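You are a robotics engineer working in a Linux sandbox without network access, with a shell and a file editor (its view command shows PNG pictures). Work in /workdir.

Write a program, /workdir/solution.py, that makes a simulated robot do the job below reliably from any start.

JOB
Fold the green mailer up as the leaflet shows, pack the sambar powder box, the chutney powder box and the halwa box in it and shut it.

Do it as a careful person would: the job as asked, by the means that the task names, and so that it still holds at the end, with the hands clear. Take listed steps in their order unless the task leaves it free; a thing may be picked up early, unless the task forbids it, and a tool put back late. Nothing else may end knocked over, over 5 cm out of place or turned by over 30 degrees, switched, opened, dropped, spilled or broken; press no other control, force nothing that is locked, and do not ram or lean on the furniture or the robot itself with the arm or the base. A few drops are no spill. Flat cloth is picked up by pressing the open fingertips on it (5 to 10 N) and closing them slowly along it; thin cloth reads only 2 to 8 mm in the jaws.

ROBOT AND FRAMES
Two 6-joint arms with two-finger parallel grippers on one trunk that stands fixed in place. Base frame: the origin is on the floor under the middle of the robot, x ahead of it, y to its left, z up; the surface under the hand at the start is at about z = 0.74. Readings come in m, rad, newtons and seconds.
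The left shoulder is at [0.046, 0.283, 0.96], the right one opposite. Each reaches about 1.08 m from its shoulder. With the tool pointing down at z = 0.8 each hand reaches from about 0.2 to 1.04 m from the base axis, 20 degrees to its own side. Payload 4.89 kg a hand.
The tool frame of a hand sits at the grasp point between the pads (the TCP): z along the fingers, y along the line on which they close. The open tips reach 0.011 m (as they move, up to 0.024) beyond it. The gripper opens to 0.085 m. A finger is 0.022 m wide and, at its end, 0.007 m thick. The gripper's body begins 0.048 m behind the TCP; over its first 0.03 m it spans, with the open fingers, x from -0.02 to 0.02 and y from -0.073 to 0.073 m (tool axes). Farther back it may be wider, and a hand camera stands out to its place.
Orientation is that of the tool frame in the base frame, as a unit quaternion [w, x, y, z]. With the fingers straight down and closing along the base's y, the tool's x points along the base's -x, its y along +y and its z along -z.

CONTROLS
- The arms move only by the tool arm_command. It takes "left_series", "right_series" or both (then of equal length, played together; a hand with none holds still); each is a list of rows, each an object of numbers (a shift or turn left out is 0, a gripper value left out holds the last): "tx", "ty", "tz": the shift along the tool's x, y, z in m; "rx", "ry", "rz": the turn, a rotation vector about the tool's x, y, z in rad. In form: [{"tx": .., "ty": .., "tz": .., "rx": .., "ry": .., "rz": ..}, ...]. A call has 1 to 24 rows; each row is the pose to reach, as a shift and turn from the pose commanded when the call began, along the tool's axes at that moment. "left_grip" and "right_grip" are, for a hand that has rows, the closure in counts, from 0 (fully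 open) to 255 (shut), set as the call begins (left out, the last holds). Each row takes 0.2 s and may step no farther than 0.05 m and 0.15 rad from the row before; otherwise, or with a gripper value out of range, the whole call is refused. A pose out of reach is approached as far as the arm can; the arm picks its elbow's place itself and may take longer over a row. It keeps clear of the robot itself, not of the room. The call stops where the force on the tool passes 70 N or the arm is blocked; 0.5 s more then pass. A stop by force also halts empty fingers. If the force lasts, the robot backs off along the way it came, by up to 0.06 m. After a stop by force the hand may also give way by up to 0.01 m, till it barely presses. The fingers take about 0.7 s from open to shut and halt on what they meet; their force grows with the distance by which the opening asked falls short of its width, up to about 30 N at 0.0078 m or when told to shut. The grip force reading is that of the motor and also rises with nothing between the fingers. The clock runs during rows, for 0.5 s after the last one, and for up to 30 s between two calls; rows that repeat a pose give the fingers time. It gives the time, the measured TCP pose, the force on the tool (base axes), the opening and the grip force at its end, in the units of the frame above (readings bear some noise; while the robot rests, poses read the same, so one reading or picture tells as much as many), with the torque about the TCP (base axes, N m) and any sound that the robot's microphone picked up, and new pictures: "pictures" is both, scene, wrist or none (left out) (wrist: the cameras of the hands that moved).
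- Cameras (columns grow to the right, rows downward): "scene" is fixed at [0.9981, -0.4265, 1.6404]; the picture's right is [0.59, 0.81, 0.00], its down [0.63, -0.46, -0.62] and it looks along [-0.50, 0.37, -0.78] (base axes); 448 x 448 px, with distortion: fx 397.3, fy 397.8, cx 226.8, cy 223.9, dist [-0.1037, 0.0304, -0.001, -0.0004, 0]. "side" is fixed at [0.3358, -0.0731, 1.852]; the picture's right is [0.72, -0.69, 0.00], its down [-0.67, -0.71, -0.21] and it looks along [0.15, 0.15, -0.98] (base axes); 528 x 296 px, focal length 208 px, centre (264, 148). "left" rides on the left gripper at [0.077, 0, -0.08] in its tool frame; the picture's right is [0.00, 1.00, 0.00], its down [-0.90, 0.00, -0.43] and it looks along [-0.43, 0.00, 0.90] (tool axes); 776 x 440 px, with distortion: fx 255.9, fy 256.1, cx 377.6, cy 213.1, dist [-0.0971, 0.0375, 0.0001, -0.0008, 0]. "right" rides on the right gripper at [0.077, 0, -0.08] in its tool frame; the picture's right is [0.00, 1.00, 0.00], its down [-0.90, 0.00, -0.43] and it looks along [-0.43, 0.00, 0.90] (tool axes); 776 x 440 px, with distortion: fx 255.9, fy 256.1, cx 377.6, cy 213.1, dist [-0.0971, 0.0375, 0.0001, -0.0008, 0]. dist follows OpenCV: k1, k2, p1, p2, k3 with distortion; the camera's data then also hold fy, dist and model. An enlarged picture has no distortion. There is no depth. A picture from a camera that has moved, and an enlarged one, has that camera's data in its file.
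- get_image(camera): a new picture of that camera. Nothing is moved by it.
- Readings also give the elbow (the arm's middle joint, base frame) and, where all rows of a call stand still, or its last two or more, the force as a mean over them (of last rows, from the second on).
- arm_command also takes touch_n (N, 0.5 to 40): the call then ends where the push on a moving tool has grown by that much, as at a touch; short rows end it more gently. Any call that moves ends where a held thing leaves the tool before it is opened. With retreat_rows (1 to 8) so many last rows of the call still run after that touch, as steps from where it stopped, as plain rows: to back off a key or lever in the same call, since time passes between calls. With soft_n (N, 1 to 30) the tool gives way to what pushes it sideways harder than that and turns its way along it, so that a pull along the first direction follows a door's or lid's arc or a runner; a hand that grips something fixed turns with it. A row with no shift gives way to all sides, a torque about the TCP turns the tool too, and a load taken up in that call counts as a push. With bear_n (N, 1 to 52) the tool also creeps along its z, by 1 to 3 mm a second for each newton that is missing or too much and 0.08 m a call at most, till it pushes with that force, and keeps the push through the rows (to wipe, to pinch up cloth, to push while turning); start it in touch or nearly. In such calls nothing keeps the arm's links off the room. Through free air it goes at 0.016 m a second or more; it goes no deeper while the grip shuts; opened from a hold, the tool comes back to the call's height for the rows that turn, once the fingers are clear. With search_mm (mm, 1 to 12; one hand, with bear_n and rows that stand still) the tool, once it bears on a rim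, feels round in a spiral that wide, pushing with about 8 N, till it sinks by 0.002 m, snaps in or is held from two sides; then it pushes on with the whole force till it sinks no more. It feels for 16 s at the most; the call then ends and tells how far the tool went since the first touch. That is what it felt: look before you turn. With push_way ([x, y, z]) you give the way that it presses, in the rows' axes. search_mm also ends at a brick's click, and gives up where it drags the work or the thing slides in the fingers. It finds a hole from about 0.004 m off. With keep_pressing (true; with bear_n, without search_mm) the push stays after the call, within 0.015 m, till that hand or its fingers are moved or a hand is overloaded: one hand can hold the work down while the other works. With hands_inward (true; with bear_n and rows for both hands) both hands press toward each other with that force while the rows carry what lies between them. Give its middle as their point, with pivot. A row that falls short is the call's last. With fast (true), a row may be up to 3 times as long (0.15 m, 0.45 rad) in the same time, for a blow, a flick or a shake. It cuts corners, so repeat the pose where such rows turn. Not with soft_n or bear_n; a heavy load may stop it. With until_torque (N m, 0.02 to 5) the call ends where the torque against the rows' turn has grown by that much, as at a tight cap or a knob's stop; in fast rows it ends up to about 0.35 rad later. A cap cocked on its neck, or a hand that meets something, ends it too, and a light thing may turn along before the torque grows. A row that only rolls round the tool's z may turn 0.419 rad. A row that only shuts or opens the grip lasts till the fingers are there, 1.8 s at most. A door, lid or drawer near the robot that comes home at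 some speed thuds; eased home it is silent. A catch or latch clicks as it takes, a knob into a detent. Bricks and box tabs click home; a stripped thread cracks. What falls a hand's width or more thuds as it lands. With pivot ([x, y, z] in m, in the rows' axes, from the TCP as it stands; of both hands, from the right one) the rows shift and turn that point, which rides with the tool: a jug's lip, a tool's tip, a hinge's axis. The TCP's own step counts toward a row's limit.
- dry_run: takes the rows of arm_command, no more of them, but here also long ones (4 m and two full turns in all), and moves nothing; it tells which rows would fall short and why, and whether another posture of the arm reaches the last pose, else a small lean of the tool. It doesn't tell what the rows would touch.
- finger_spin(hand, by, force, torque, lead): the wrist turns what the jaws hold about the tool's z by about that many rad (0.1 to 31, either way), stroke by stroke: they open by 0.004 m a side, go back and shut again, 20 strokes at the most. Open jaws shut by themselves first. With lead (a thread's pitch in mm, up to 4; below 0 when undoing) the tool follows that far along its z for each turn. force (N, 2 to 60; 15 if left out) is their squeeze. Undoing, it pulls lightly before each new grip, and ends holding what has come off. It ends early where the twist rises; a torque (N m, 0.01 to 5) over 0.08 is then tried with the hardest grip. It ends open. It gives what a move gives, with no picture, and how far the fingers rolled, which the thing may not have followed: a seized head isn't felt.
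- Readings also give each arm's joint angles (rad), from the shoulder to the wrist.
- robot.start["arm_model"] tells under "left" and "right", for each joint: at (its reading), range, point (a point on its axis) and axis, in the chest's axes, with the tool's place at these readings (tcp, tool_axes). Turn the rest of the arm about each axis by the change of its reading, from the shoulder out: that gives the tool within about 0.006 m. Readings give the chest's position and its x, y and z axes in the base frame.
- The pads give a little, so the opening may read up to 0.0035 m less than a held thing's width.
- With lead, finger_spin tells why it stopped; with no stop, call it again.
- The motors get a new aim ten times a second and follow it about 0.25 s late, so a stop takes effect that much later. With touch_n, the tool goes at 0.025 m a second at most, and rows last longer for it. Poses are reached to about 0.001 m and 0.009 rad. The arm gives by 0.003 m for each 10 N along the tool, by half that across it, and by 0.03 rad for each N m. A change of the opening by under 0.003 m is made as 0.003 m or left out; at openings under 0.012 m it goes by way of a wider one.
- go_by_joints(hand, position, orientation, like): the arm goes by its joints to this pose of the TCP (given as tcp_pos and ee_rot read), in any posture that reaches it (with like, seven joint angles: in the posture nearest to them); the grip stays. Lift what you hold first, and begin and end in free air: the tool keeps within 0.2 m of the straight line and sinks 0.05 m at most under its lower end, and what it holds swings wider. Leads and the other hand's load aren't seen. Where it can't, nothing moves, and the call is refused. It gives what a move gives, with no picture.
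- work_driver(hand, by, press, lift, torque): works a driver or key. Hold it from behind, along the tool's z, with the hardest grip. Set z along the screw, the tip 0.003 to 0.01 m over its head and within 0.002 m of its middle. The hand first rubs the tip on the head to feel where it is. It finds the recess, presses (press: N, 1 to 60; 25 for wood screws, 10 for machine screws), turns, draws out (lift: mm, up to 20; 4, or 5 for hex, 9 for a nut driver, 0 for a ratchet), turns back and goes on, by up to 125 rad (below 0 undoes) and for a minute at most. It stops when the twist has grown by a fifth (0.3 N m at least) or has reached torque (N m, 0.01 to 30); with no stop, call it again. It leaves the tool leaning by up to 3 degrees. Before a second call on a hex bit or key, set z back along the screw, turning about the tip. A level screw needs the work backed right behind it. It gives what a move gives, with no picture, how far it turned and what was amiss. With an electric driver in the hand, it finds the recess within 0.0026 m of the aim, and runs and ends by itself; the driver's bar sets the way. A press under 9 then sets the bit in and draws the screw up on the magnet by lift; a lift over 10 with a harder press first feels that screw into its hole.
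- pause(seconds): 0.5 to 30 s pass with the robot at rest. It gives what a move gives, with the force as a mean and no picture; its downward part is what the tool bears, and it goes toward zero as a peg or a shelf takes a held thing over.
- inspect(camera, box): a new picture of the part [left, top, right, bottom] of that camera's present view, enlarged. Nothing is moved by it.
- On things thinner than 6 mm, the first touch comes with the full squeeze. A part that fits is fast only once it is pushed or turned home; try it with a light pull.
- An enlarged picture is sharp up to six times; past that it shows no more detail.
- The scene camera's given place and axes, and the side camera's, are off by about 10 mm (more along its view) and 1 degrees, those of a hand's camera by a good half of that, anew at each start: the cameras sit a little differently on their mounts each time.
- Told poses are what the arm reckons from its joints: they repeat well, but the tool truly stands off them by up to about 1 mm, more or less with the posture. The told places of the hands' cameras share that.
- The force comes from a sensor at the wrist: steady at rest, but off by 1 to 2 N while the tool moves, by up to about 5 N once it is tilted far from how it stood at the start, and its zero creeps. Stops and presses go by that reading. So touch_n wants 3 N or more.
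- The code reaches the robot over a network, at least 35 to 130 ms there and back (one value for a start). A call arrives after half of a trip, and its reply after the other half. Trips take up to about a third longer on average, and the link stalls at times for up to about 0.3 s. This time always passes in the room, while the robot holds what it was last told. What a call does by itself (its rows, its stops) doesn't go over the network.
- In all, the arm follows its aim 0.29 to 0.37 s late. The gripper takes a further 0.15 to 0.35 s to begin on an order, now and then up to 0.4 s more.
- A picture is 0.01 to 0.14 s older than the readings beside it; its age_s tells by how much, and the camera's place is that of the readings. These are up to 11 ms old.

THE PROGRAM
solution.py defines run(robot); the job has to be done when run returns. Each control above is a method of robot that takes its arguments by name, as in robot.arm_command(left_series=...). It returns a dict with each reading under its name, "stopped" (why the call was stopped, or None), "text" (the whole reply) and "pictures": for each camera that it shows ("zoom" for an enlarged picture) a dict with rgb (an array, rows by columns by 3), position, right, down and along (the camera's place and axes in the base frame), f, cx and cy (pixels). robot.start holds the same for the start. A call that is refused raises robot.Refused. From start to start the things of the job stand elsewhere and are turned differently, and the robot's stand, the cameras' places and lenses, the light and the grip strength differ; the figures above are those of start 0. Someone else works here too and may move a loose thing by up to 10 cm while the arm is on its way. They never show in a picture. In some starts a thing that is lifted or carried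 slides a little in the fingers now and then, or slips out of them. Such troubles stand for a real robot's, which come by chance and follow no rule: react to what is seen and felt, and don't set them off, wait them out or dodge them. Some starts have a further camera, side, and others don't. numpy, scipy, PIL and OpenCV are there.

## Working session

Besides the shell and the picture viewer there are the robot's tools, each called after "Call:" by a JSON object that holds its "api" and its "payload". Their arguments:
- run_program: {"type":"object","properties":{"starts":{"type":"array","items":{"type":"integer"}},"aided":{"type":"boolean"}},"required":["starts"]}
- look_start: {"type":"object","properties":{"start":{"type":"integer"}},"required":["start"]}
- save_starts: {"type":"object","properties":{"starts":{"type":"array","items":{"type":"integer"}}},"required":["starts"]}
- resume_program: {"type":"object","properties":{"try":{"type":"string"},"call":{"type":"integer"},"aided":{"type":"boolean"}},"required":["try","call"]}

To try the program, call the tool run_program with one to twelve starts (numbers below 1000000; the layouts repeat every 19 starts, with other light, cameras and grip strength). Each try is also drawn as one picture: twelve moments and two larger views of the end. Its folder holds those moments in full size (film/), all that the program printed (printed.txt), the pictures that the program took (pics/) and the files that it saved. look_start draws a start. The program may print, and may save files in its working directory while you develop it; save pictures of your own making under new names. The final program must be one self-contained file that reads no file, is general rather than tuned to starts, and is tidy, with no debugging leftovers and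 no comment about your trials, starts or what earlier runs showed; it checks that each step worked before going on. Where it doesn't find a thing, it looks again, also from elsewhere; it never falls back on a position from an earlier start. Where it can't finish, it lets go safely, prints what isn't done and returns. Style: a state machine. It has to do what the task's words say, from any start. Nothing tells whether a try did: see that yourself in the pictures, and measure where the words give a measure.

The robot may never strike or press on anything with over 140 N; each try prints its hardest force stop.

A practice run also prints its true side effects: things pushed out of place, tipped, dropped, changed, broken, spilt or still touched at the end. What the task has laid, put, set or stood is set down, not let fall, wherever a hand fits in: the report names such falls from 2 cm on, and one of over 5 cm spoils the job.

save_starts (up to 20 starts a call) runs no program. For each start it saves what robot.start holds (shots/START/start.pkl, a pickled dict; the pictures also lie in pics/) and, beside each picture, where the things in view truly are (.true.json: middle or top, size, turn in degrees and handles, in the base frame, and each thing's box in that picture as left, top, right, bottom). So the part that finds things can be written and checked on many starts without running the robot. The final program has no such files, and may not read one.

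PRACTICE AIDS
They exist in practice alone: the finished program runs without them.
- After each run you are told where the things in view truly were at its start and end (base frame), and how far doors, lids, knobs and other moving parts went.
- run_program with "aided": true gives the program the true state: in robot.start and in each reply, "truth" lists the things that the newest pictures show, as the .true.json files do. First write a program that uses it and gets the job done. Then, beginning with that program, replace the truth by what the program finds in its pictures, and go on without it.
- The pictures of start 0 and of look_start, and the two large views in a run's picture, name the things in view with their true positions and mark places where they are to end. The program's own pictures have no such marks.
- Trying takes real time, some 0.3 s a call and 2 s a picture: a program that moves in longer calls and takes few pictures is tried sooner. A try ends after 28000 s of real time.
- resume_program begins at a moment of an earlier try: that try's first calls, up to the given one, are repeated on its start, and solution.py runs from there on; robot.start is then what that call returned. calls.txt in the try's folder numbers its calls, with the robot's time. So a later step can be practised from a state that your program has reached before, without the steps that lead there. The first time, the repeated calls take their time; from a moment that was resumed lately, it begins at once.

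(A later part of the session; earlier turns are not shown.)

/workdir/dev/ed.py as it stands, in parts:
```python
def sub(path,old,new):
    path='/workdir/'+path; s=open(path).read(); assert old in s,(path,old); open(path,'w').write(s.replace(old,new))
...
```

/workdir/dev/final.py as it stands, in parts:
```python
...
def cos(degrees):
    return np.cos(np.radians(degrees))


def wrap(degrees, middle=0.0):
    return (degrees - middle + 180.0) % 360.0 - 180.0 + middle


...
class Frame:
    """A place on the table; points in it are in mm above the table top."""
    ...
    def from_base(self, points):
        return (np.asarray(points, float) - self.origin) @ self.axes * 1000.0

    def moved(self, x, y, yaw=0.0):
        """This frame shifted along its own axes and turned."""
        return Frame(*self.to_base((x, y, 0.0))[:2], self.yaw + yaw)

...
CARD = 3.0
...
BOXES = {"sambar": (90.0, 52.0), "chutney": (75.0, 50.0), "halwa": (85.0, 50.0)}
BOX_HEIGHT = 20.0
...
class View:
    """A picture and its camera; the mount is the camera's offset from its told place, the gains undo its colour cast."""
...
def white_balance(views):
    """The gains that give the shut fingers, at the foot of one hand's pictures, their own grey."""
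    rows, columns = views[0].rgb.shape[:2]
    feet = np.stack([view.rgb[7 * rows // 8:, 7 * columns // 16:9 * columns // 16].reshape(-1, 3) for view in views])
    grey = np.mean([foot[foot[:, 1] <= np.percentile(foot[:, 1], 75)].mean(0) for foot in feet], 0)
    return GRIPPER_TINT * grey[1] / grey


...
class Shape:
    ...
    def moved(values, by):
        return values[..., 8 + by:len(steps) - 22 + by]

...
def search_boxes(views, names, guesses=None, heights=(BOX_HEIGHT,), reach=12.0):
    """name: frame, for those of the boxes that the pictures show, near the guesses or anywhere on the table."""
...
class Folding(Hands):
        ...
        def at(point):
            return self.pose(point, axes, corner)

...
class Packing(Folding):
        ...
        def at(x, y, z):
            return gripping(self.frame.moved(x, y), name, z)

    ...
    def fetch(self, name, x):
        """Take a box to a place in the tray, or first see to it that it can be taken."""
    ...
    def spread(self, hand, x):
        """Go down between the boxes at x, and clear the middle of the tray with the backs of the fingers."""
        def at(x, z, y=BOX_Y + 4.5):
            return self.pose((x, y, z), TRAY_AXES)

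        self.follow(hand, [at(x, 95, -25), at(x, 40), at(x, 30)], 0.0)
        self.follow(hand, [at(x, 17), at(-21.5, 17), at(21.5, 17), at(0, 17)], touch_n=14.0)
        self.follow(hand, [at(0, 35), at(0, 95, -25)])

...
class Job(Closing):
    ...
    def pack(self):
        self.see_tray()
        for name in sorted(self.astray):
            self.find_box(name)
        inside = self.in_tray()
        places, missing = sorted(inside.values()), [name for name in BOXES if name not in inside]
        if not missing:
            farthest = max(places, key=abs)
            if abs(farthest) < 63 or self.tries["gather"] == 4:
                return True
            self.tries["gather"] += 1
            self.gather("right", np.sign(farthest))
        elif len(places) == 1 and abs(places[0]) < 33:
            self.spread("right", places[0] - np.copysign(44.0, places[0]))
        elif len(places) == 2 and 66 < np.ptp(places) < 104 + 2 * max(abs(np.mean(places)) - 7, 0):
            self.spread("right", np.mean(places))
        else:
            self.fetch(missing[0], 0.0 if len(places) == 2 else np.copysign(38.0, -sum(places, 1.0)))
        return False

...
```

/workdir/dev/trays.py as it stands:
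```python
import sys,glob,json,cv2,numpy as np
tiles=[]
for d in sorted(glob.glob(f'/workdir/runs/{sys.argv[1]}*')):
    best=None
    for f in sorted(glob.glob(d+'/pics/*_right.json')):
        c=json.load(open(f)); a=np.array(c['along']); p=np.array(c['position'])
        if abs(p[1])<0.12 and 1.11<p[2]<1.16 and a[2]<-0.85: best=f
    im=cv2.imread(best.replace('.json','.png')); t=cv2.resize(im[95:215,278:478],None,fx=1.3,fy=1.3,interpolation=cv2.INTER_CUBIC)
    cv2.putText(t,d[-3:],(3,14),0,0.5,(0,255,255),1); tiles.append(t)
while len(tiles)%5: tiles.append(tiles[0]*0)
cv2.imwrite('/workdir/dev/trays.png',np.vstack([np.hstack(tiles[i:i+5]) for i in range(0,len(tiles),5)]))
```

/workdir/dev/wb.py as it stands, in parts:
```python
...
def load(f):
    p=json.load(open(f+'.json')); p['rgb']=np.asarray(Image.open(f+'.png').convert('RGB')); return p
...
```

```bash
cd /workdir && for d in 088_start414 088_start416 087_start1067 088_start419 088_start413; do echo $d; python - $d <<'E'
import sys
L=[l.split() for l in open(f'/workdir/runs/{sys.argv[1]}/calls.txt') if l[0].isdigit()]
t=[float(l[1]) for l in L]
s=''
for i in range(len(L)-150,len(L)):
    s+=f"{L[i][0] if L[i][3]=='get_image' else ''}{L[i][3][0].upper()}{t[i]-t[i-1]:.1f} "
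print(s)
E
done; head -3 runs/088_start414/calls.txt; cat dev/t8.py; sed -n 90,202p src/40_hands.py
```

```text
088_start414
P1.2 246G0.1 247G0.1 A3.0 P1.1 250G0.2 A1.0 A1.7 P1.1 254G0.1 A2.2 A2.4 P1.1 258G0.1 A2.3 A0.9 A2.1 A1.4 A0.9 A1.2 A2.7 P1.1 267G0.1 268G0.2 A2.6 P1.1 271G0.1 A3.4 A2.8 P1.1 275G0.1 A1.0 A1.8 P1.1 279G0.1 A2.3 A3.9 P1.2 283G0.1 A2.4 A1.0 A2.1 A1.4 A0.9 A1.2 A2.7 P1.1 292G0.1 293G0.1 A2.7 P1.1 296G0.1 A4.4 A3.1 A4.6 A1.4 A2.9 P1.1 303G0.1 304G0.2 A2.6 P1.2 307G0.1 A4.8 A2.7 P1.2 311G0.1 A1.1 A1.6 P1.1 315G0.1 A2.2 A2.4 P1.1 319G0.1 A2.5 A0.9 A1.4 A1.3 A1.0 A1.1 A3.0 P1.1 328G0.1 329G0.1 A2.7 P1.1 332G0.1 A6.2 A2.7 A1.6 P1.1 A1.0 P1.1 339G0.1 A5.6 A2.6 P6.6 A2.1 A1.6 A1.1 A3.4 P1.2 348G0.1 349G0.1 A3.4 A1.7 P1.1 A0.9 A1.0 P1.1 356G0.1 A5.6 A2.6 P6.6 A2.2 A1.5 A1.1 A3.4 P1.1 365G0.1 366G0.1 A4.3 A3.9 P6.6 A2.2 A2.5 P1.1 373G0.1 374G0.2 A2.6 A3.6 A4.7 A1.6 A2.3 P6.6 A1.6 A3.3 P1.1 384G0.2 385G0.2 A11.9 A2.1 P6.6 A1.4 A3.9 P1.1 392G0.1 393G0.2 A10.4 
088_start416
P1.1 315G0.0 316G0.1 A3.3 P1.1 319G0.0 A1.2 A1.6 P1.1 323G0.0 A2.3 A2.7 P1.0 327G0.1 A2.3 A0.8 A2.1 A1.7 A0.9 A1.0 A2.7 P1.1 336G0.1 337G0.1 A2.6 P1.1 340G0.1 A3.7 A2.6 P1.1 344G0.1 A1.0 A1.6 P1.1 348G0.1 A2.3 A2.2 P1.1 352G0.1 A2.6 A0.9 A2.1 A1.3 A1.0 A1.0 A2.7 P1.1 361G0.1 362G0.1 A2.6 P1.1 365G0.1 A4.6 A2.9 A4.6 A1.3 A2.7 P1.0 372G0.1 373G0.1 A2.6 P1.1 376G0.1 A4.7 A2.5 P1.1 380G0.0 A1.1 A1.5 P1.1 384G0.1 A2.3 A1.8 P1.1 388G0.1 A2.6 A0.9 A1.3 A1.4 A0.9 A1.1 A2.7 P1.0 397G0.1 398G0.1 A2.7 P1.0 401G0.1 A6.4 A2.7 A1.4 P1.1 A0.9 P1.1 408G0.1 A5.5 A2.5 P6.6 A2.2 A1.4 A1.2 A3.5 P1.1 417G0.1 418G0.1 A3.5 A1.6 P1.1 A0.9 P1.1 424G0.1 A5.6 A2.6 P6.6 A2.1 A1.5 A1.1 A3.2 P1.1 433G0.1 434G0.1 A4.2 A3.8 P6.6 A2.1 A2.5 P1.1 441G0.1 442G0.1 A2.6 A3.5 A5.4 A1.5 A1.6 A1.8 P6.6 A1.4 A3.1 P1.1 453G0.1 454G0.1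 A12.7 A2.0 P6.6 A1.2 A4.1 P1.1 461G0.1 462G0.1 A10.5 
087_start1067
A2.8 P1.0 336G0.1 337G0.1 A2.7 P1.1 340G0.1 A3.7 A3.0 P1.1 344G0.1 A1.1 A1.6 P1.1 348G0.1 A1.3 A3.1 P1.1 352G0.1 353G0.1 A2.7 P1.1 356G0.1 A4.8 A2.4 P1.1 360G0.1 A3.0 A3.1 P1.1 364G0.1 A1.1 A1.6 P1.1 368G0.1 A2.2 A2.7 P1.1 372G0.1 A2.5 A1.0 A2.0 A1.4 A0.9 A1.2 A2.8 P1.1 381G0.1 382G0.0 A2.8 P1.1 385G0.1 A4.7 A2.9 A4.8 A1.3 A2.8 P1.1 392G0.0 393G0.1 A2.7 P1.1 396G0.1 A4.9 A2.7 P1.1 400G0.1 A1.1 A1.6 P1.1 404G0.1 A2.2 A2.2 P1.1 408G0.1 A2.4 A1.0 A1.4 A1.3 A1.0 A1.1 A2.8 P1.1 417G0.1 418G0.1 A2.7 P1.1 421G0.0 A5.3 A2.8 A1.7 P1.1 A0.9 P1.1 428G0.1 A5.7 A2.5 P6.6 A2.2 A1.3 A1.4 A3.4 P1.0 437G0.1 438G0.1 A3.5 A1.7 P1.0 A1.0 P1.1 444G0.1 A8.9 A2.5 P6.6 A2.2 A1.4 A1.1 A3.4 P1.1 453G0.1 454G0.0 A4.2 A3.9 P6.6 A2.2 A2.6 P1.0 461G0.1 462G0.1 A2.7 A3.7 A5.5 A1.6 A1.9 A1.7 P6.6 A1.5 A3.2 P1.1 473G0.0 474G0.2 A10.9 A2.2 P6.5 A1.4 A4.0 P1.0 481G0.1 482G0.1 A8.8 
088_start419
A3.0 P1.1 285G0.1 286G0.1 A2.8 P1.1 289G0.1 A1.1 A1.6 P1.2 293G0.1 A2.3 A2.0 P1.1 297G0.1 A2.4 A1.0 A2.1 A1.4 A1.0 A1.2 A2.8 P1.1 306G0.0 307G0.2 A2.7 P1.1 310G0.1 A4.0 A2.8 P1.1 314G0.1 A1.2 A1.7 P1.0 318G0.1 A2.3 A2.2 P1.1 322G0.1 A3.5 A1.0 A2.2 A3.0 A1.0 A1.2 A2.9 P1.1 331G0.1 332G0.1 A2.7 P1.1 335G0.1 A5.0 A2.9 A4.8 A1.4 A2.7 P1.1 342G0.2 343G0.1 A2.7 P1.1 346G0.1 A4.9 A3.4 P1.1 350G0.1 A1.1 A1.7 P1.1 354G0.1 A2.2 A2.4 P1.1 358G0.0 A2.6 A0.9 A1.4 A1.4 A1.0 A1.4 A2.8 P1.1 367G0.1 368G0.1 A2.7 P1.1 371G0.1 A6.5 A2.7 A1.7 P1.1 A1.1 P1.0 378G0.1 A5.7 A2.6 P6.6 A2.2 A1.6 A1.2 A3.4 P1.1 387G0.1 388G0.1 A3.7 A1.7 P1.1 A1.0 P1.1 394G0.1 A5.7 A2.5 P6.6 A2.3 A1.3 A1.2 A3.4 P1.1 403G0.1 404G0.1 A4.3 A4.0 P6.6 A2.2 A2.6 P1.1 411G0.1 412G0.1 A2.8 A3.8 A4.8 A1.7 A2.3 P6.6 A1.6 A3.4 P1.1 422G0.1 423G0.1 A12.3 A2.1 P6.7 A1.4 A4.0 P1.1 430G0.1 431G0.1 A10.4 
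088_start413
P1.0 281G0.1 A3.4 A2.9 P1.1 285G0.1 A1.0 A1.5 P1.1 289G0.3 A2.0 A2.5 P1.0 293G0.1 A2.4 A0.9 A2.1 A1.3 A0.9 A1.0 A2.8 P1.0 302G0.1 303G0.1 A2.6 P1.0 306G0.1 A4.2 A3.1 A4.5 A1.3 A2.9 P1.1 313G0.1 314G0.1 A2.6 P1.1 317G0.0 A5.0 A3.1 A5.2 A1.3 A3.0 P1.0 324G0.1 325G0.1 A2.7 P1.0 328G0.1 A5.0 A2.5 P1.1 332G0.1 A1.0 A1.5 P1.1 336G0.1 A2.2 A3.8 P1.1 340G0.0 A2.4 A0.9 A1.3 A1.5 A0.8 A1.1 A3.0 P1.1 349G0.1 350G0.1 A2.6 P1.1 353G0.1 A6.2 A2.8 A0.9 A2.1 A1.9 A1.3 A2.9 P1.1 362G0.1 363G0.0 A2.7 P1.1 366G0.0 A6.3 A2.7 A1.5 P1.1 A1.1 A0.8 P1.1 374G0.1 A5.6 A2.5 P6.5 A2.1 A1.5 A1.3 A3.3 P1.1 383G0.0 384G0.1 A3.5 A1.6 P1.1 A0.9 P1.0 390G0.1 A5.6 A2.5 P6.6 A2.1 A1.2 A1.3 A3.3 P1.0 399G0.1 400G0.1 A4.1 A3.7 P6.6 A2.1 A2.5 P1.1 407G0.0 408G0.1 A2.7 A3.6 A5.3 A1.6 A1.7 A1.6 P6.6 A1.5 A3.3 P1.1 419G0.0 420G0.1 A12.2 A2.0 P6.6 A1.4 A3.9 P1.1 427G0.0 428G0.1 A10.2 
1 2.7 s arm_command
2 3.8 s pause
3 3.9 s get_image
@guarded
def run(robot):
    R,j=dev(robot,287)
    j.load('/workdir/runs/077_start306/state252.pkl')
    j.look(*HANDS); j.stop=('pack',); j.tries['lid']=3
    note=j.note
    def n(t):
        note(t)
        if t=='recover': j.tries['lid']=0
    j.note=n
    j.run('sides')
        return self.views(*poses)

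    def sees_card(self, hand, points):
        """Whether a hand's camera shows the mailer's green at most of these points."""
        return np.mean(greenness(self.views(hand)[0].colours(self.frame.to_base(points))) > GREEN) > 0.5

    def station(self, hand, stand=HIGH_STANDS[0]):
        """Where a hand stands to look at the mailer."""
        bearing, elevation, distance = stand
        return looking_at(self.frame.to_base((0, 40, 30)), -SIDES[hand] * bearing, elevation, distance)

    def expect(self, angles):
        """Note the angles at which some creases are about to stand; the next look tests them."""
        self.unsure.update({name: self.angle(name) for name in angles})
        self.angles.update(angles)

    def measure(self, views):
        """Fit the mailer to some pictures; tells whether it fits."""
        free = [name for name in self.angles if name not in self.locked]
        fits = []
        for lost in (False, True):
            shape = Shape(self.frame, self.angles)
            shape, share = fit_shape(views, search_place(views, shape) if lost else shape, free)
            doubtful = [name for name in PANELS if name in (free if lost else self.unsure)]
            for name in doubtful:
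                shape = search_angle(views, shape, name, self.unsure.get(name, 0.0), 40.0 if lost else 10.0)
            fits.append(fit_shape(views, shape, free) if doubtful else (shape, share))
            if fits[0][1] > SURE:
                break
        shape, share = fits[-1] if fits[-1][1] > fits[0][1] + 0.08 else fits[0]
        if share > SEEN:
            self.frame, self.angles, self.unsure = shape.frame, shape.angles, {}
        return share > SEEN

    def look(self, *hands):
        """Measure the mailer from the hands' stations, and from other places if need be."""
        for stand in LOW_STANDS if self.slope() > 160 else HIGH_STANDS:
            if self.measure(self.views_from({hand: self.station(hand, stand) for hand in hands})):
                return
        raise Trouble("the mailer does not look as it should")

    def confirm(self, hand):
        """Have the free hand see that the held mailer is where it is taken to be."""
        frame, angles, unsure = self.frame, self.angles, self.unsure
        self.look(hand)
        if not self.frame.is_near(frame, 9.0, 4.0):
            raise Trouble("the mailer has been moved")
        self.frame, self.angles = frame, {**angles, **{name: self.angles[name] for name in unsure}}

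    def touch_down(self, hand, depth):
        if not self.shift(hand, -depth * UP, touch_n=4.0):
            raise Trouble(f"the {hand} hand felt nothing under it")

    def hold(self, hand, point, axes, gap, force, height=130.0):
        """Pin the mailer to the table with the fingertips, and have the other hand see that it lies still."""
        above = [self.pose(np.add(point, z * UP), axes, leading_corner(axes, -UP, gap)) for z in (20, 9, 5)]
        self.follow(hand, self.over(hand, above[0], height) + above[1:], gap)
        self.touch_down(hand, 12.0)
        self.holder, self.arms.loaded[hand] = hand, True
        along = self.frame.axes.T @ self.arms.aim[hand][1][:, 2]
        self.shift(hand, unit(along - 0.7 * UP) * force / 2.5)
        missing = -force * UP - self.push(hand)
        if np.linalg.norm(missing) > 0.15 * force:
            self.shift(hand, missing / 3.0)
        self.confirm(other(hand))

    def unload(self, hand):
        """The pose at which a pressing hand stands, to go to before it is lifted."""
        self.arms.loaded[hand] = False
        place, axes = self.arms.pose(hand)
        return place + 0.002 * UP, axes

    def let_go(self, *hands, height=110.0):
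        poses = {hand: self.unload(hand) for hand in hands}
        self.follow_all({hand: [(place, axes), (place + height / 1000.0 * UP, axes)] for hand, (place, axes) in poses.items()})

    def has_card(self, hand):
        return 1.2 < self.arms.gap(hand) < 5.0

    def pinch(self, hand, goal=None):
        """Take the front wall between the fingers, and slide the mailer to a goal; gives the grip."""
        side = SIDES[hand]
        point, axes = np.array([55.0 * side, -HALF_WIDTH, 32.0]), attitude(90 - 90 * side)
        self.reach(hand, self.pose(self.spot("front", 55.0 * side, -LID_Y + 8) * (1, 1, 0) + 32 * UP, axes), 44.0)
        self.follow(hand, [self.pose(point, axes)], 0.0)
        self.arms.rest()
        self.holder, self.arms.loaded[hand] = hand, True
        self.note(f"pinched {self.arms.gap(hand):.1f}")
        if not self.has_card(hand):
            raise Trouble("the front wall is not between the fingers")
        self.angles["front"] = 90.0
        if goal and not self.frame.is_near(goal, 10.0, 2.0):
            self.follow(hand, [frame.pose(point, axes) for frame in self.frame.way_to(goal)])
            self.frame = goal
        return point, axes

    def unpinch(self, hand):
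        self.arms.grip(hand, 30.0)
        self.arms.loaded[hand] = False
        self.shift(hand, 90 * UP)

    def draw_back(self):
        """Open the hands that are near the table a little, and draw them out along their fingers, the holding one last."""
        for hand in sorted(HANDS, key=lambda hand: hand == self.holder):
            place, axes = self.unload(hand)
            if place[2] < TABLE_Z + 0.26:
                with suppress(Trouble):
                    self.arms.go(hand, [(place, axes)], self.arms.gap(hand) + 14.0)
                with suppress(Trouble):
                    self.arms.go(hand, [(place - 0.05 * axes[:, 2], axes), (place - 0.09 * axes[:, 2] + 0.03 * UP, axes)])

    def note(self, text):
        pass
```

```bash
cd /workdir && grep -n "class View" -A32 src/30_seeing.py | head -60; cat dev/t7.py; cat dev/ed.py; cat dev/smoke.py; ls runs | tail -60 | tr '\n' ' '
```

```text
28:class View:
29-    """A picture and its camera; the mount is the camera's offset from its told place, the gains undo its colour cast."""
30-
31-    def __init__(self, picture, mount, gains):
32-        self.rgb = cv2.GaussianBlur(np.asarray(picture["rgb"], np.float32), (0, 0), 0.6)
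33-        self.place = np.array(picture["position"], float)
34-        self.axes = np.column_stack([picture["right"], picture["down"], picture["along"]])
35-        self.focal = np.array([picture["f"], picture.get("fy", picture["f"])])
36-        self.centre = np.array([picture["cx"], picture["cy"]]) - 0.5
37-        self.lens = picture.get("dist", np.zeros(5))
38-        self.mount, self.gains = mount, gains
39-
40-    def camera(self):
41-        return (self.place + self.axes @ self.mount[:3] / 1000.0,
42-                self.axes @ cv2.Rodrigues(np.radians(self.mount[3:]))[0])
43-
44-    def project(self, points):
45-        place, axes = self.camera()
46-        seen = (points - place) @ axes
47-        x, y = np.moveaxis(np.clip(seen[..., :2] / np.maximum(seen[..., 2:], 1e-6), -2.2, 2.2), -1, 0)
48-        k1, k2, p1, p2, k3 = self.lens
49-        r2 = np.minimum(x * x + y * y, 4.8)
50-        gain = 1 + r2 * (k1 + r2 * (k2 + r2 * k3))
51-        bent = np.stack([x * gain + 2 * p1 * x * y + p2 * (r2 + 2 * x * x),
52-                         y * gain + 2 * p2 * x * y + p1 * (r2 + 2 * y * y)], -1)
53-        return bent * self.focal + self.centre
54-
55-    def sample(self, pixels):
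56-        """The colours at these pixels; black outside the picture."""
57-        colours = [map_coordinates(self.rgb[..., k], [pixels[..., 1], pixels[..., 0]], order=1) for k in range(3)]
58-        return np.stack(colours, -1) * self.gains
59-
60-    def colours(self, points):
@guarded
def run(robot):
    R,j=dev(robot,287)
    j.load('/workdir/runs/077_start306/state252.pkl')
    j.look(*HANDS)
    j.run('sides')
def sub(path,old,new):
    path='/workdir/'+path; s=open(path).read(); assert old in s,(path,old); open(path,'w').write(s.replace(old,new))
def between(path,a,b,new):
    path='/workdir/'+path; s=open(path).read(); i=s.index(a); k=s.index(b,i) if b else len(s); open(path,'w').write(s[:i]+new+s[k:])
"""runs the final text on an ideal kinematic robot with stubbed seeing; catches slips of the pen and bad rows"""
import pickle,glob,sys,random
exec(open('/workdir/dev/build.py').read())
G={}; exec(compile(open('/workdir/dev/final.py').read(),'/workdir/dev/final.py','exec'),G); globals().update({k:v for k,v in G.items() if not k.startswith('__')})
st=pickle.load(open('/workdir/runs/038_start18/state051.pkl','rb')); look=pickle.load(open('/workdir/runs/043_start18/look138.pkl','rb'))
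class Fake:
    class Refused(Exception): pass
    def __init__(s,p):
        s.start=pickle.load(open('/workdir/shots/18/start.pkl','rb')); s.r={k:v for k,v in s.start.items() if k!='pictures'}; s.n=0; s.t=0; s.p=p
    def arm_command(s,**k):
        s.n+=1; r=dict(s.r,stopped='touch' if 'touch_n' in k else None,text='')
        fn=[f.name for f in __import__('traceback').extract_stack()]
        if {'pick','spread','lower_lid'}&set(fn) or k.get('touch_n')==30: r['stopped']=None
        if 'latch_flap' in fn and random.random()>s.p*12: r['text']='heard: click, click'
        if random.random()<s.p: r['stopped']='force'
        for h in HANDS:
            rows=k.get(h+'_series')
            if not rows: continue
            assert 1<=len(rows)<=24; p0=np.zeros(3); R0=Rotation.identity()
            for x in rows:
                p=np.array([x['tx'],x['ty'],x['tz']]); R=Rotation.from_rotvec([x['rx'],x['ry'],x['rz']])
                assert np.linalg.norm(p-p0)<=0.05 and (R0.inv()*R).magnitude()<=0.15,(fn,p-p0); p0,R0=p,R
            w,*v=r[h+'_ee_rot']; A=Rotation.from_quat([*v,w]); r[h+'_tcp_pos']=list(r[h+'_tcp_pos']+A.apply(p0)); q=(A*R0).as_quat(); r[h+'_ee_rot']=[q[3],*q[:3]]
            if 'slide_blank' in fn and r[h+'_tcp_pos'][2]<0.7688: r[h+'_tcp_pos'][2]=0.7688
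            if h+'_grip' in k: r[h+'_finger_gap']=0.0028 if 'pinch' in fn and k[h+'_grip']==255 else 0.085*(1-k[h+'_grip']/255)+(0.007 if 'pick' in fn else 0)
        s.t+=0.2*len(rows or k['left_series'])+0.5; s.r=r; return r
    def pause(s,seconds): s.n+=1; s.t+=seconds; return dict(s.r,text='',stopped=None)
    def get_image(s,camera): s.n+=1; return {'pictures':{camera:look['pics'][0][1]}}
def trial(p):
    inside={}; parked={}
    def Tab(*a): t=Table.__new__(Table); vars(t).update(st['table']); return t
    def boxes(views,names,guesses=None,*a):
        return dict(inside) if guesses else {**{n:Frame(0.5,y,20) for n,y in zip(BOXES,(0.2,-0.3,0.45)) if n in names},**parked,**inside}
    G.update(fit_shape=lambda v,s,*a,**k:(s,0.9),search_blank=lambda v:Shape(Frame(0.6,-0.1,87),{}),search_angle=lambda v,s,n,l,b:Shape(s.frame,{**s.angles,n:s.angles[n]-(30 if random.random()<5*p else 0)}),search_place=lambda v,s:s,search_boxes=boxes,fit_box=lambda v,n,near,*a:(near,0.5),Table=Tab)
    class J(Job):
        def sees_card(s,*a): super().sees_card(*a); return random.random()<10*p
        def put(s,h,n,x,*a): super().put(h,n,x,*a); inside[n]=s.frame.moved(x,3)
        def set_aside(s,n): super().set_aside(n); parked[n]=s.boxes[n]
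        def spread(s,*a):
            super().spread(*a); inside.update({n:s.frame.moved(np.sign(s.frame.from_base(b.origin)[0])*random.choice((55,66)),3) for n,b in inside.items()})
        def gather(s,*a):
            super().gather(*a); inside.update({n:s.frame.moved(s.frame.from_base(b.origin)[0]*0.85,3) for n,b in inside.items()})
    f=Fake(p); J(Arms(f)).run(); return f
f=trial(0); print(f.n,'calls',round(f.t),'s')
import io,contextlib
for k in range(int(sys.argv[1]) if sys.argv[1:] else 6):
    random.seed(k); o=io.StringIO()
    with contextlib.redirect_stdout(o): trial(0.02)
    print(o.getvalue().splitlines()[-1][:60],end=' | ')
068_start103 069_start103 070_start103 071_start103 072_start223 072_start300 072_start301 072_start302 072_start303 072_start304 072_start305 072_start306 072_start307 072_start308 072_start309 072_start310 073_start306 074_start306 075_start306 076_start306 077_start306 078_start306 079_start306 080_start400 080_start401 080_start402 080_start403 080_start404 080_start405 080_start406 080_start407 080_start408 080_start409 080_start410 080_start411 086_start405 087_start1004 087_start1005 087_start1016 087_start1018 087_start1030 087_start1044 087_start1052 087_start1067 087_start1082 087_start1089 087_start1092 087_start410 088_start412 088_start413 088_start414 088_start415 088_start416 088_start417 088_start418 088_start419 088_start420 088_start421 088_start422 088_start423 
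```

```bash
cd /workdir && cat > dev/gaps.py <<'E'
import sys,glob,json
from multiprocessing import Pool
from PIL import Image
exec(open('/workdir/dev/final.py').read())
def one(d):
    out=[]
    fs=[]
    for f in sorted(glob.glob(d+'/pics/*_right.json')):
        c=json.load(open(f)); a=np.array(c['along']); p=np.array(c['position'])
        if abs(p[1])<0.12 and 1.11<p[2]<1.16 and a[2]<-0.85: fs.append((f,c))
    for f,c in fs[-3:]:
        c['rgb']=np.array(Image.open(f.replace('.json','.png')).convert('RGB'))
        v=View(c,np.zeros(6),np.ones(3))
        v.gains=white_balance([v])
        ax=np.array(c['down']); yaw=np.degrees(np.arctan2(c['right'][1],c['right'][0]))
        yaw=wrap(2*yaw,-180)/2
        p=np.array(c['position']); fr=Frame(p[0],p[1],yaw).moved(0,410*cos(76))
        b=search_boxes([v],BOXES,[fr.moved(x,0) for x in (-50,0,50)],[CARD+BOX_HEIGHT],27.0)
        out.append(' '.join(f"{n[0]}{fr.from_base(b[n].origin)[0]:+5.1f},{fr.from_base(b[n].origin)[1]:+3.0f},{wrap(2*(b[n].yaw+90-fr.yaw))/2:+3.0f}" for n in ('sambar','halwa','chutney') if n in b))
    return d.split('/')[-1][-8:]+' | '+' | '.join(out)
with Pool(4) as p: print('\n'.join(p.map(one,sorted(sum((glob.glob(f'/workdir/runs/{r}*') for r in sys.argv[1:]),[])))))
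E
nproc; timeout 560 python dev/gaps.py 087 088
```

```text
2
tart1004 | s-58.7, +4,+88 c+68.3, +4,-90 | s-59.7, +3,+88 h -3.1, +2,+89 c+67.5, +3,-89 | s-59.7, +3,+88 h -3.1, +3,+89 c+53.9, +3,-89
tart1005 | s-30.6, +1,-90 c+43.4, +1,+90 | s-49.0, +2,-90 c+62.4, +2,-89 | s-52.0, +2,+90 h +5.9, +5,+90 c+61.6, +3,-90
tart1016 | s-34.6, +7,+89 c+40.4, +6,+88 | s-48.8, +8,+89 c+58.8, +8,-86 | s-47.2, +8,+89 h +3.2, +7,+88 c+59.4, +8,-86
tart1018 | s-38.4,+13,-90 c+37.0,+10,-90 | s-52.4,+13,-88 c+55.6,+14,-85 | s-51.9,+13,-89 h -0.4, +9,-90 c+55.1,+13,-86
tart1030 | s-50.6, +7,+89 c+55.4, +8,-86 | s-50.6, +8,+89 c+55.4, +8,-86 | s-49.1, +6,-90 h +1.0, -1,+88 c+55.9, +7,-84
tart1044 | s-31.6, +0,-89 c+42.6, +2,-90 | s-48.4, +1,+88 c+60.9, +4,-84 | s-51.5, +3,+85 h +5.4, +1,-90 c+61.3, +5,-84
tart1052 | s-41.5, +3,+89 c+31.0, +1,+89 | s-59.5, +4,+85 c+49.5, +3,-86 | s-60.1, +5,+84 h -5.0, +0,+88 c+48.9, +3,-86
tart1067 | s-39.4,+11,-90 c+36.6,+10,+90 | s-49.9,+11,+90 c+58.7,+14,-84 | s-50.6,+11,+90 h +4.4, +6,-90 c+58.0,+14,-84
tart1082 | s-64.6, +3,-89 c+49.4, +4,+89 | s-65.0, +3,-89 c+49.4, +5,+89 | s-66.6, +3,-89 h -7.7,+15,-89 c+50.4, +5,-90
tart1089 | s-61.7,+22,+84 c+52.9,+22,-86 | s-61.2,+22,+84 c+53.6,+22,-84 | s-62.9,+22,+84 h -3.3,+16,-90 c+53.7,+22,-84
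tart1092 | s-30.0, +2,-90 c+45.4, +1,+89 | s-44.6, +1,-89 c+62.0, +3,-86 | s-44.4, +1,-90 h+11.6, +5,+88 c+62.4, +3,-87
start410 | s-36.0, +4,-90 c+39.5, +7,-89 | s-55.0, +6,+86 c+56.9, +9,-84 | s-54.1, +6,+86 h +1.3, +6,-90 c+57.5,+10,-84
start412 | s-32.9, +8,+90 c+42.7,+10,-90 | s-52.3,+12,+86 c+58.5,+14,-84 | s-52.2,+12,+84 h +5.1, +9,+90 c+60.6,+14,-83
start413 | s-62.7, +4,+88 c+65.5, +7,-84 | s-63.4, +3,+88 h -4.7, +6,-90 c+66.5, +6,-84 | s-64.0, +4,+88 h -5.0, +6,-90 c+59.6, +6,-84
start414 | s-36.7, +3,-89 c+40.3, +4,+90 | s-50.4, +4,-90 c+56.9, +7,-86 | s-49.7, +4,-90 h +6.7, +4,-89 c+57.9, +7,-85
start415 | s-53.1, +7,-89 c+52.5,+10,-86 | s-63.1, +9,-90 c+52.5,+10,-87 | s-64.0, +9,-90 h -5.0, +9,-90 c+52.0,+10,-87
start416 | s-44.4, +5,-90 c+32.6, +5,-90 | s-64.0, +7,-90 c+51.6, +6,-90 | s-65.6, +6,+89 h -5.3, +8,-90 c+52.0, +5,-90
start417 | s-30.7, +3,+89 c+46.0, +1,+90 | s-49.1, +3,+86 c+64.3, +2,-87 | s-49.5, +5,+86 h +8.9, +5,+88 c+65.4, +3,-87
start418 | s-35.0, +2,-90 c+40.6, +2,+90 | s-56.0, +2,-88 c+57.0, +2,-90 | s-54.6, +2,-88 h +2.5, +8,+89 c+59.0, +3,-90
start419 | s-38.5, -5,+90 c+36.4, -5,+90 | s-52.4, -5,+88 c+52.6, -4,-89 | s-53.3, -6,+90 h +0.2, +2,+90 c+51.5, -4,-88
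start420 | s-35.3, +7,+89 c+40.5, +5,+89 | s-53.9, +9,+86 c+56.7, +7,-87 | s-53.9,+10,+86 h +2.1,+11,+89 c+57.1, +8,-86
start421 | s-61.9,+10,+90 c+52.1,+11,-86 | s-61.6,+10,-90 c+52.4,+13,-86 | s-61.4,+11,+89 h -3.0,+10,-89 c+54.4,+12,-86
start422 | s-41.4, +3,-89 c+35.6, +2,+90 | s-56.6, +3,-90 c+52.6, +5,-85 | s-56.0, +5,-90 h -3.0, -0,+90 c+52.6, +6,-85
start423 | s-43.9, +8,-89 c+32.5, +7,-90 | s-60.7,+11,+86 c+51.6,+10,-86 | s-62.8,+11,+85 h -5.3, +6,-90 c+51.6,+10,-85
```

```bash
cd /workdir && python - <<'E'
exec(open('dev/ed.py').read())
sub('src/60_packing.py',"at(-21.5, 17), at(21.5, 17)","at(-23, 17), at(23, 17)")
sub('src/80_job.py',"""        elif len(places) == 2 and 66 < np.ptp(places) < 104 + 2 * max(abs(np.mean(places)) - 7, 0):
            self.spread("right", np.mean(places))
        else:
            self.fetch(missing[0], 0.0 if len(places) == 2 else np.copysign(38.0, -sum(places, 1.0)))
""","""        elif len(places) < 2:
            self.fetch(missing[0], np.copysign(38.0, -sum(places, 1.0)))
        elif 66 < np.ptp(places) < 105 + 2 * max(abs(np.mean(places)) - 7, 0):
            self.spread("right", np.mean(places))
        else:
            self.fetch(missing[0], np.clip(np.mean(places), -7.0, 7.0))
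""")
E
python dev/smoke.py && cp dev/final.py solution.py && cp solution.py dev/cand_089.py && diff dev/cand_087.py solution.py
```

```text
1677 lines; longest 132
The mailer is folded, packed and shut.
427 calls 624 s
The mailer is folded, packed and shut. | The mailer is folded, packed and shut. | The mailer is folded, packed and shut. | The mailer is folded, packed and shut. | The mailer is folded, packed and shut. | The mailer is folded, packed and shut. | 1369c1369
<         self.follow(hand, [at(x, 17), at(-21.5, 17), at(21.5, 17), at(0, 17)], touch_n=14.0)
---
>         self.follow(hand, [at(x, 17), at(-23, 17), at(23, 17), at(0, 17)], touch_n=14.0)
1639c1639,1641
<         elif len(places) == 2 and 66 < np.ptp(places) < 104 + 2 * max(abs(np.mean(places)) - 7, 0):
---
>         elif len(places) < 2:
>             self.fetch(missing[0], np.copysign(38.0, -sum(places, 1.0)))
>         elif 66 < np.ptp(places) < 105 + 2 * max(abs(np.mean(places)) - 7, 0):
1642c1644
<             self.fetch(missing[0], 0.0 if len(places) == 2 else np.copysign(38.0, -sum(places, 1.0)))
---
>             self.fetch(missing[0], np.clip(np.mean(places), -7.0, 7.0))
```

Call:
{"api": "run_program", "payload": {"starts": [414,1067,1092]}}

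```text
start 414: the program ran to its end; ended at 763 s after 409 calls; force stops 0; side effects: none; picture: runs/089_start414/film.png
truly, at the start (base frame, m): green mailer middle [0.486, 0.089, 0.741], turned -71.0 degrees; sambar powder box middle [0.585, 0.365, 0.75], turned 172.0 degrees; green mailer inside top [0.49, 0.09, 0.743], turned -71.0 degrees; chutney powder box middle [0.383, 0.418, 0.75], turned 94.0 degrees; halwa box middle [0.582, -0.239, 0.75], turned -10.0 degrees; green mailer right outer wall middle [0.533, -0.043, 0.741], turned to -0.0 degrees (shut 90.0, open 0.0); green mailer right wall top middle [0.544, -0.076, 0.741], turned to 0.0 degrees (shut 90.0, open 0.0); green mailer right back ear middle [0.616, -0.005, 0.741], turned to 0.0 degrees (shut 90.0, open 0.0); green mailer right inner wall middle [0.556, -0.108, 0.741], turned to 0.0 degrees (shut 90.0, open 0.0); green mailer right front ear middle [0.445, -0.066, 0.741], turned to -0.0 degrees (shut 90.0, open 0.0); green mailer back wall middle [0.573, 0.12, 0.741], turned to -0.0 degrees (shut 90.0, open 0.0); green mailer right lid wing middle [0.699, 0.036, 0.741], turned to 0.0 degrees (shut 90.0, open 0.0); green mailer front wall middle [0.4, 0.058, 0.741], turned to 0.0 degrees (shut 90.0, open 0.0); green mailer lid middle [0.658, 0.15, 0.741], turned to -0.0 degrees (shut 90.0, open 0.0); green mailer left lid wing middle [0.619, 0.263, 0.741], turned to 0.0 degrees (shut 90.0, open 0.0); green mailer left back ear middle [0.528, 0.243, 0.741], turned to 0.0 degrees (shut 90.0, open 0.0)
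truly, at the end (base frame, m): green mailer middle [0.47, 0.001, 0.741], turned -89.0 degrees; sambar powder box middle [0.474, 0.056, 0.753], turned -179.0 degrees; green mailer inside top [0.474, 0.001, 0.743], turned -89.0 degrees; chutney powder box middle [0.479, -0.056, 0.753], turned -173.0 degrees; green mailer left wall top middle [0.469, 0.106, 0.804], turned to 93.1 degrees (shut 90.0, open 0.0); green mailer right wall top middle [0.471, -0.104, 0.804], turned to 92.9 degrees (shut 90.0, open 0.0); green mailer left front ear middle [0.435, 0.106, 0.772], turned to 89.5 degrees (shut 90.0, open 0.0); green mailer right lid wing middle [0.471, -0.094, 0.779], turned to 95.2 degrees (shut 90.0, open 0.0); green mailer left lid wing middle [0.469, 0.096, 0.779], turned to 94.5 degrees (shut 90.0, open 0.0); green mailer left outer wall middle [0.469, 0.109, 0.773], turned to 89.6 degrees (shut 90.0, open 0.0); green mailer right outer wall middle [0.471, -0.108, 0.773], turned to 89.6 degrees (shut 90.0, open 0.0); green mailer lid middle [0.47, 0.001, 0.802], turned to 91.1 degrees (shut 90.0, open 0.0); green mailer right inner wall middle [0.471, -0.1, 0.773], turned to 86.4 degrees (shut 90.0, open 0.0); green mailer left inner wall middle [0.469, 0.102, 0.773], turned to 86.3 degrees (shut 90.0, open 0.0); green mailer left back ear middle [0.502, 0.106, 0.771], turned to 89.5 degrees (shut 90.0, open 0.0); green mailer front wall middle [0.409, 0.0, 0.773], turned to 89.2 degrees (shut 90.0, open 0.0)
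truly, parts that move: green mailer right outer wall turns from 90 (shut) to 0 (open) degrees: -0 at the start, -0 to 90.4 on the way, 89.6 at the end; green mailer right wall top turns from 90 (shut) to 0 (open) degrees: 0 at the start, -0.1 to 94.6 on the way, 92.9 at the end; green mailer right back ear turns from 90 (shut) to 0 (open) degrees: 0 at the start, -12 to 149.4 on the way, 89.5 at the end; green mailer right inner wall turns from 90 (shut) to 0 (open) degrees: 0 at the start, 0 to 111.3 on the way, 86.4 at the end; green mailer right front ear turns from 90 (shut) to 0 (open) degrees: -0 at the start, -21.4 to 151.9 on the way, 89.5 at the end; green mailer back wall turns from 90 (shut) to 0 (open) degrees: -0 at the start, -0.1 to 148.2 on the way, 91.2 at the end; green mailer right lid wing turns from 90 (shut) to 0 (open) degrees: 0 at the start, 0 to 162 on the way, 95.2 at the end; green mailer front wall turns from 90 (shut) to 0 (open) degrees: 0 at the start, 0 to 144.1 on the way, 89.2 at the end
The mailer is folded, packed and shut.

start 1067: the program ran to its end; ended at 878 s after 460 calls; force stops 0; side effects: none; picture: runs/089_start1067/film.png
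truly, at the start (base frame, m): green mailer middle [0.471, 0.149, 0.741], turned 165.0 degrees; sambar powder box middle [0.472, 0.345, 0.75], turned 138.0 degrees; green mailer inside top [0.47, 0.145, 0.743], turned 165.0 degrees; chutney powder box middle [0.641, 0.326, 0.75], turned -23.0 degrees; halwa box middle [0.325, -0.226, 0.75], turned 158.0 degrees; green mailer left back ear middle [0.575, 0.028, 0.741], turned to 0.0 degrees (shut 90.0, open 0.0); green mailer left lid wing middle [0.54, -0.059, 0.741], turned to 0.0 degrees (shut 90.0, open 0.0); green mailer left outer wall middle [0.606, 0.113, 0.741], turned to -0.0 degrees (shut 90.0, open 0.0); green mailer back wall middle [0.447, 0.06, 0.741], turned to -0.0 degrees (shut 90.0, open 0.0); green mailer lid middle [0.424, -0.027, 0.741], turned to -0.0 degrees (shut 90.0, open 0.0); green mailer left wall top middle [0.64, 0.104, 0.741], turned to 0.0 degrees (shut 90.0, open 0.0); green mailer left inner wall middle [0.673, 0.095, 0.741], turned to 0.0 degrees (shut 90.0, open 0.0); green mailer tuck flap middle [0.401, -0.111, 0.741], turned to -0.0 degrees (shut 90.0, open 0.0); green mailer left front ear middle [0.622, 0.203, 0.741], turned to -0.0 degrees (shut 90.0, open 0.0); green mailer right lid wing middle [0.307, 0.003, 0.741], turned to 0.0 degrees (shut 90.0, open 0.0); green mailer front wall middle [0.495, 0.238, 0.741], turned to 0.0 degrees (shut 90.0, open 0.0)
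truly, at the end (base frame, m): green mailer middle [0.473, 0.0, 0.741], turned -90.0 degrees; sambar powder box middle [0.483, 0.06, 0.753], turned 175.0 degrees; green mailer inside top [0.477, 0.0, 0.743], turned -90.0 degrees; chutney powder box middle [0.481, -0.057, 0.753], turned 4.0 degrees; halwa box middle [0.473, 0.001, 0.753], turned -180.0 degrees; green mailer right wall top middle [0.473, -0.105, 0.804], turned to 92.7 degrees (shut 90.0, open 0.0); green mailer left wall top middle [0.473, 0.105, 0.804], turned to 93.2 degrees (shut 90.0, open 0.0); green mailer right front ear middle [0.439, -0.105, 0.772], turned to 89.5 degrees (shut 90.0, open 0.0); green mailer right lid wing middle [0.473, -0.095, 0.779], turned to 94.2 degrees (shut 90.0, open 0.0); green mailer left front ear middle [0.439, 0.105, 0.772], turned to 89.5 degrees (shut 90.0, open 0.0); green mailer left lid wing middle [0.473, 0.095, 0.779], turned to 95.0 degrees (shut 90.0, open 0.0); green mailer right outer wall middle [0.473, -0.109, 0.773], turned to 89.6 degrees (shut 90.0, open 0.0); green mailer right inner wall middle [0.473, -0.102, 0.773], turned to 86.7 degrees (shut 90.0, open 0.0); green mailer left outer wall middle [0.473, 0.108, 0.773], turned to 89.6 degrees (shut 90.0, open 0.0); green mailer lid middle [0.473, 0.0, 0.802], turned to 91.1 degrees (shut 90.0, open 0.0); green mailer left inner wall middle [0.473, 0.101, 0.773], turned to 86.2 degrees (shut 90.0, open 0.0)
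truly, parts that move: green mailer left back ear turns from 90 (shut) to 0 (open) degrees: 0 at the start, -26.8 to 150.9 on the way, 89.5 at the end; green mailer left lid wing turns from 90 (shut) to 0 (open) degrees: 0 at the start, 0 to 162.5 on the way, 95 at the end; green mailer left outer wall turns from 90 (shut) to 0 (open) degrees: -0 at the start, -0.1 to 90.4 on the way, 89.6 at the end; green mailer back wall turns from 90 (shut) to 0 (open) degrees: -0 at the start, -0 to 147.3 on the way, 91.2 at the end; green mailer lid turns from 90 (shut) to 0 (open) degrees: -0 at the start, -5.3 to 91.1 on the way, 91.1 at the end; green mailer left wall top turns from 90 (shut) to 0 (open) degrees: 0 at the start, -0.2 to 99.4 on the way, 93.2 at the end; green mailer left inner wall turns from 90 (shut) to 0 (open) degrees: 0 at the start, 0 to 109.6 on the way, 86.2 at the end; green mailer tuck flap turns from 90 (shut) to 0 (open) degrees: -0 at the start, -0.2 to 111.7 on the way, 88.5 at the end
The mailer is folded, packed and shut.

start 1092: the program ran to its end; ended at 779 s after 431 calls; force stops 0; side effects: none; picture: runs/089_start1092/film.png
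truly, at the start (base frame, m): green mailer middle [0.572, 0.027, 0.741], turned -99.0 degrees; sambar powder box middle [0.634, 0.425, 0.75], turned 13.0 degrees; green mailer inside top [0.576, 0.027, 0.743], turned -99.0 degrees; chutney powder box middle [0.406, 0.319, 0.75], turned -33.0 degrees; halwa box middle [0.499, -0.309, 0.75], turned -58.0 degrees; green mailer right wall top middle [0.545, -0.145, 0.741], turned to 0.0 degrees (shut 90.0, open 0.0); green mailer right outer wall middle [0.55, -0.111, 0.741], turned to -0.0 degrees (shut 90.0, open 0.0); green mailer right inner wall middle [0.539, -0.179, 0.741], turned to 0.0 degrees (shut 90.0, open 0.0); green mailer right back ear middle [0.641, -0.117, 0.741], turned to 0.0 degrees (shut 90.0, open 0.0); green mailer right front ear middle [0.462, -0.089, 0.741], turned to -0.0 degrees (shut 90.0, open 0.0); green mailer left inner wall middle [0.605, 0.234, 0.741], turned to 0.0 degrees (shut 90.0, open 0.0); green mailer right lid wing middle [0.734, -0.121, 0.741], turned to 0.0 degrees (shut 90.0, open 0.0); green mailer left wall top middle [0.6, 0.2, 0.741], turned to 0.0 degrees (shut 90.0, open 0.0); green mailer back wall middle [0.663, 0.013, 0.741], turned to -0.0 degrees (shut 90.0, open 0.0); green mailer front wall middle [0.482, 0.042, 0.741], turned to 0.0 degrees (shut 90.0, open 0.0); green mailer left outer wall middle [0.594, 0.165, 0.741], turned to -0.0 degrees (shut 90.0, open 0.0)
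truly, at the end (base frame, m): green mailer middle [0.47, 0.004, 0.741], turned -89.0 degrees; sambar powder box middle [0.474, 0.056, 0.753], turned 1.0 degrees; green mailer inside top [0.474, 0.004, 0.743], turned -89.0 degrees; chutney powder box middle [0.485, -0.053, 0.753], turned 9.0 degrees; halwa box middle [0.474, 0.003, 0.753], turned 0.0 degrees; green mailer left wall top middle [0.469, 0.109, 0.804], turned to 93.2 degrees (shut 90.0, open 0.0); green mailer right wall top middle [0.471, -0.101, 0.804], turned to 92.6 degrees (shut 90.0, open 0.0); green mailer right front ear middle [0.438, -0.102, 0.772], turned to 89.5 degrees (shut 90.0, open 0.0); green mailer left front ear middle [0.436, 0.109, 0.772], turned to 89.5 degrees (shut 90.0, open 0.0); green mailer left lid wing middle [0.47, 0.099, 0.779], turned to 94.5 degrees (shut 90.0, open 0.0); green mailer right lid wing middle [0.472, -0.091, 0.779], turned to 94.6 degrees (shut 90.0, open 0.0); green mailer left outer wall middle [0.469, 0.112, 0.773], turned to 89.6 degrees (shut 90.0, open 0.0); green mailer right outer wall middle [0.471, -0.105, 0.773], turned to 89.6 degrees (shut 90.0, open 0.0); green mailer left inner wall middle [0.47, 0.105, 0.773], turned to 86.1 degrees (shut 90.0, open 0.0); green mailer right inner wall middle [0.471, -0.098, 0.773], turned to 86.7 degrees (shut 90.0, open 0.0); green mailer lid middle [0.471, 0.004, 0.802], turned to 91.1 degrees (shut 90.0, open 0.0)
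truly, parts that move: green mailer right wall top turns from 90 (shut) to 0 (open) degrees: 0 at the start, -0.2 to 94.7 on the way, 92.6 at the end; green mailer right outer wall turns from 90 (shut) to 0 (open) degrees: -0 at the start, -0 to 90.3 on the way, 89.6 at the end; green mailer right inner wall turns from 90 (shut) to 0 (open) degrees: 0 at the start, 0 to 110 on the way, 86.7 at the end; green mailer right back ear turns from 90 (shut) to 0 (open) degrees: 0 at the start, -11.4 to 150.1 on the way, 89.5 at the end; green mailer right front ear turns from 90 (shut) to 0 (open) degrees: -0 at the start, -27.3 to 151.2 on the way, 89.5 at the end; green mailer left inner wall turns from 90 (shut) to 0 (open) degrees: 0 at the start, 0 to 109.7 on the way, 86.1 at the end; green mailer right lid wing turns from 90 (shut) to 0 (open) degrees: 0 at the start, 0 to 161.1 on the way, 94.6 at the end; green mailer left wall top turns from 90 (shut) to 0 (open) degrees: 0 at the start, -0.2 to 99.3 on the way, 93.2 at the end
The mailer is folded, packed and shut.
```

```bash
cd /workdir && python dev/trays.py 089 && python dev/gaps.py 089
```

```text
tart1067 | s-38.6,+13,+90 c+38.4,+11,-90 | s-58.6,+15,+86 c+56.4,+14,-86 | s-60.0,+14,+84 h -1.6, +5,-90 c+56.6,+14,-86
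tart1092 | s-30.6, +2,+89 c+44.7, +8,+90 | s-44.0, +2,-90 c+63.5,+10,-83 | s-43.0, +3,-90 h +8.6, +1,+89 c+64.1,+11,-82
start414 | s-35.7, +5,-90 c+39.9, +5,-90 | s-52.1, +6,-89 c+58.4, +9,-84 | s-51.1, +5,-90 h +0.6, +0,-90 c+59.2, +8,-83
```

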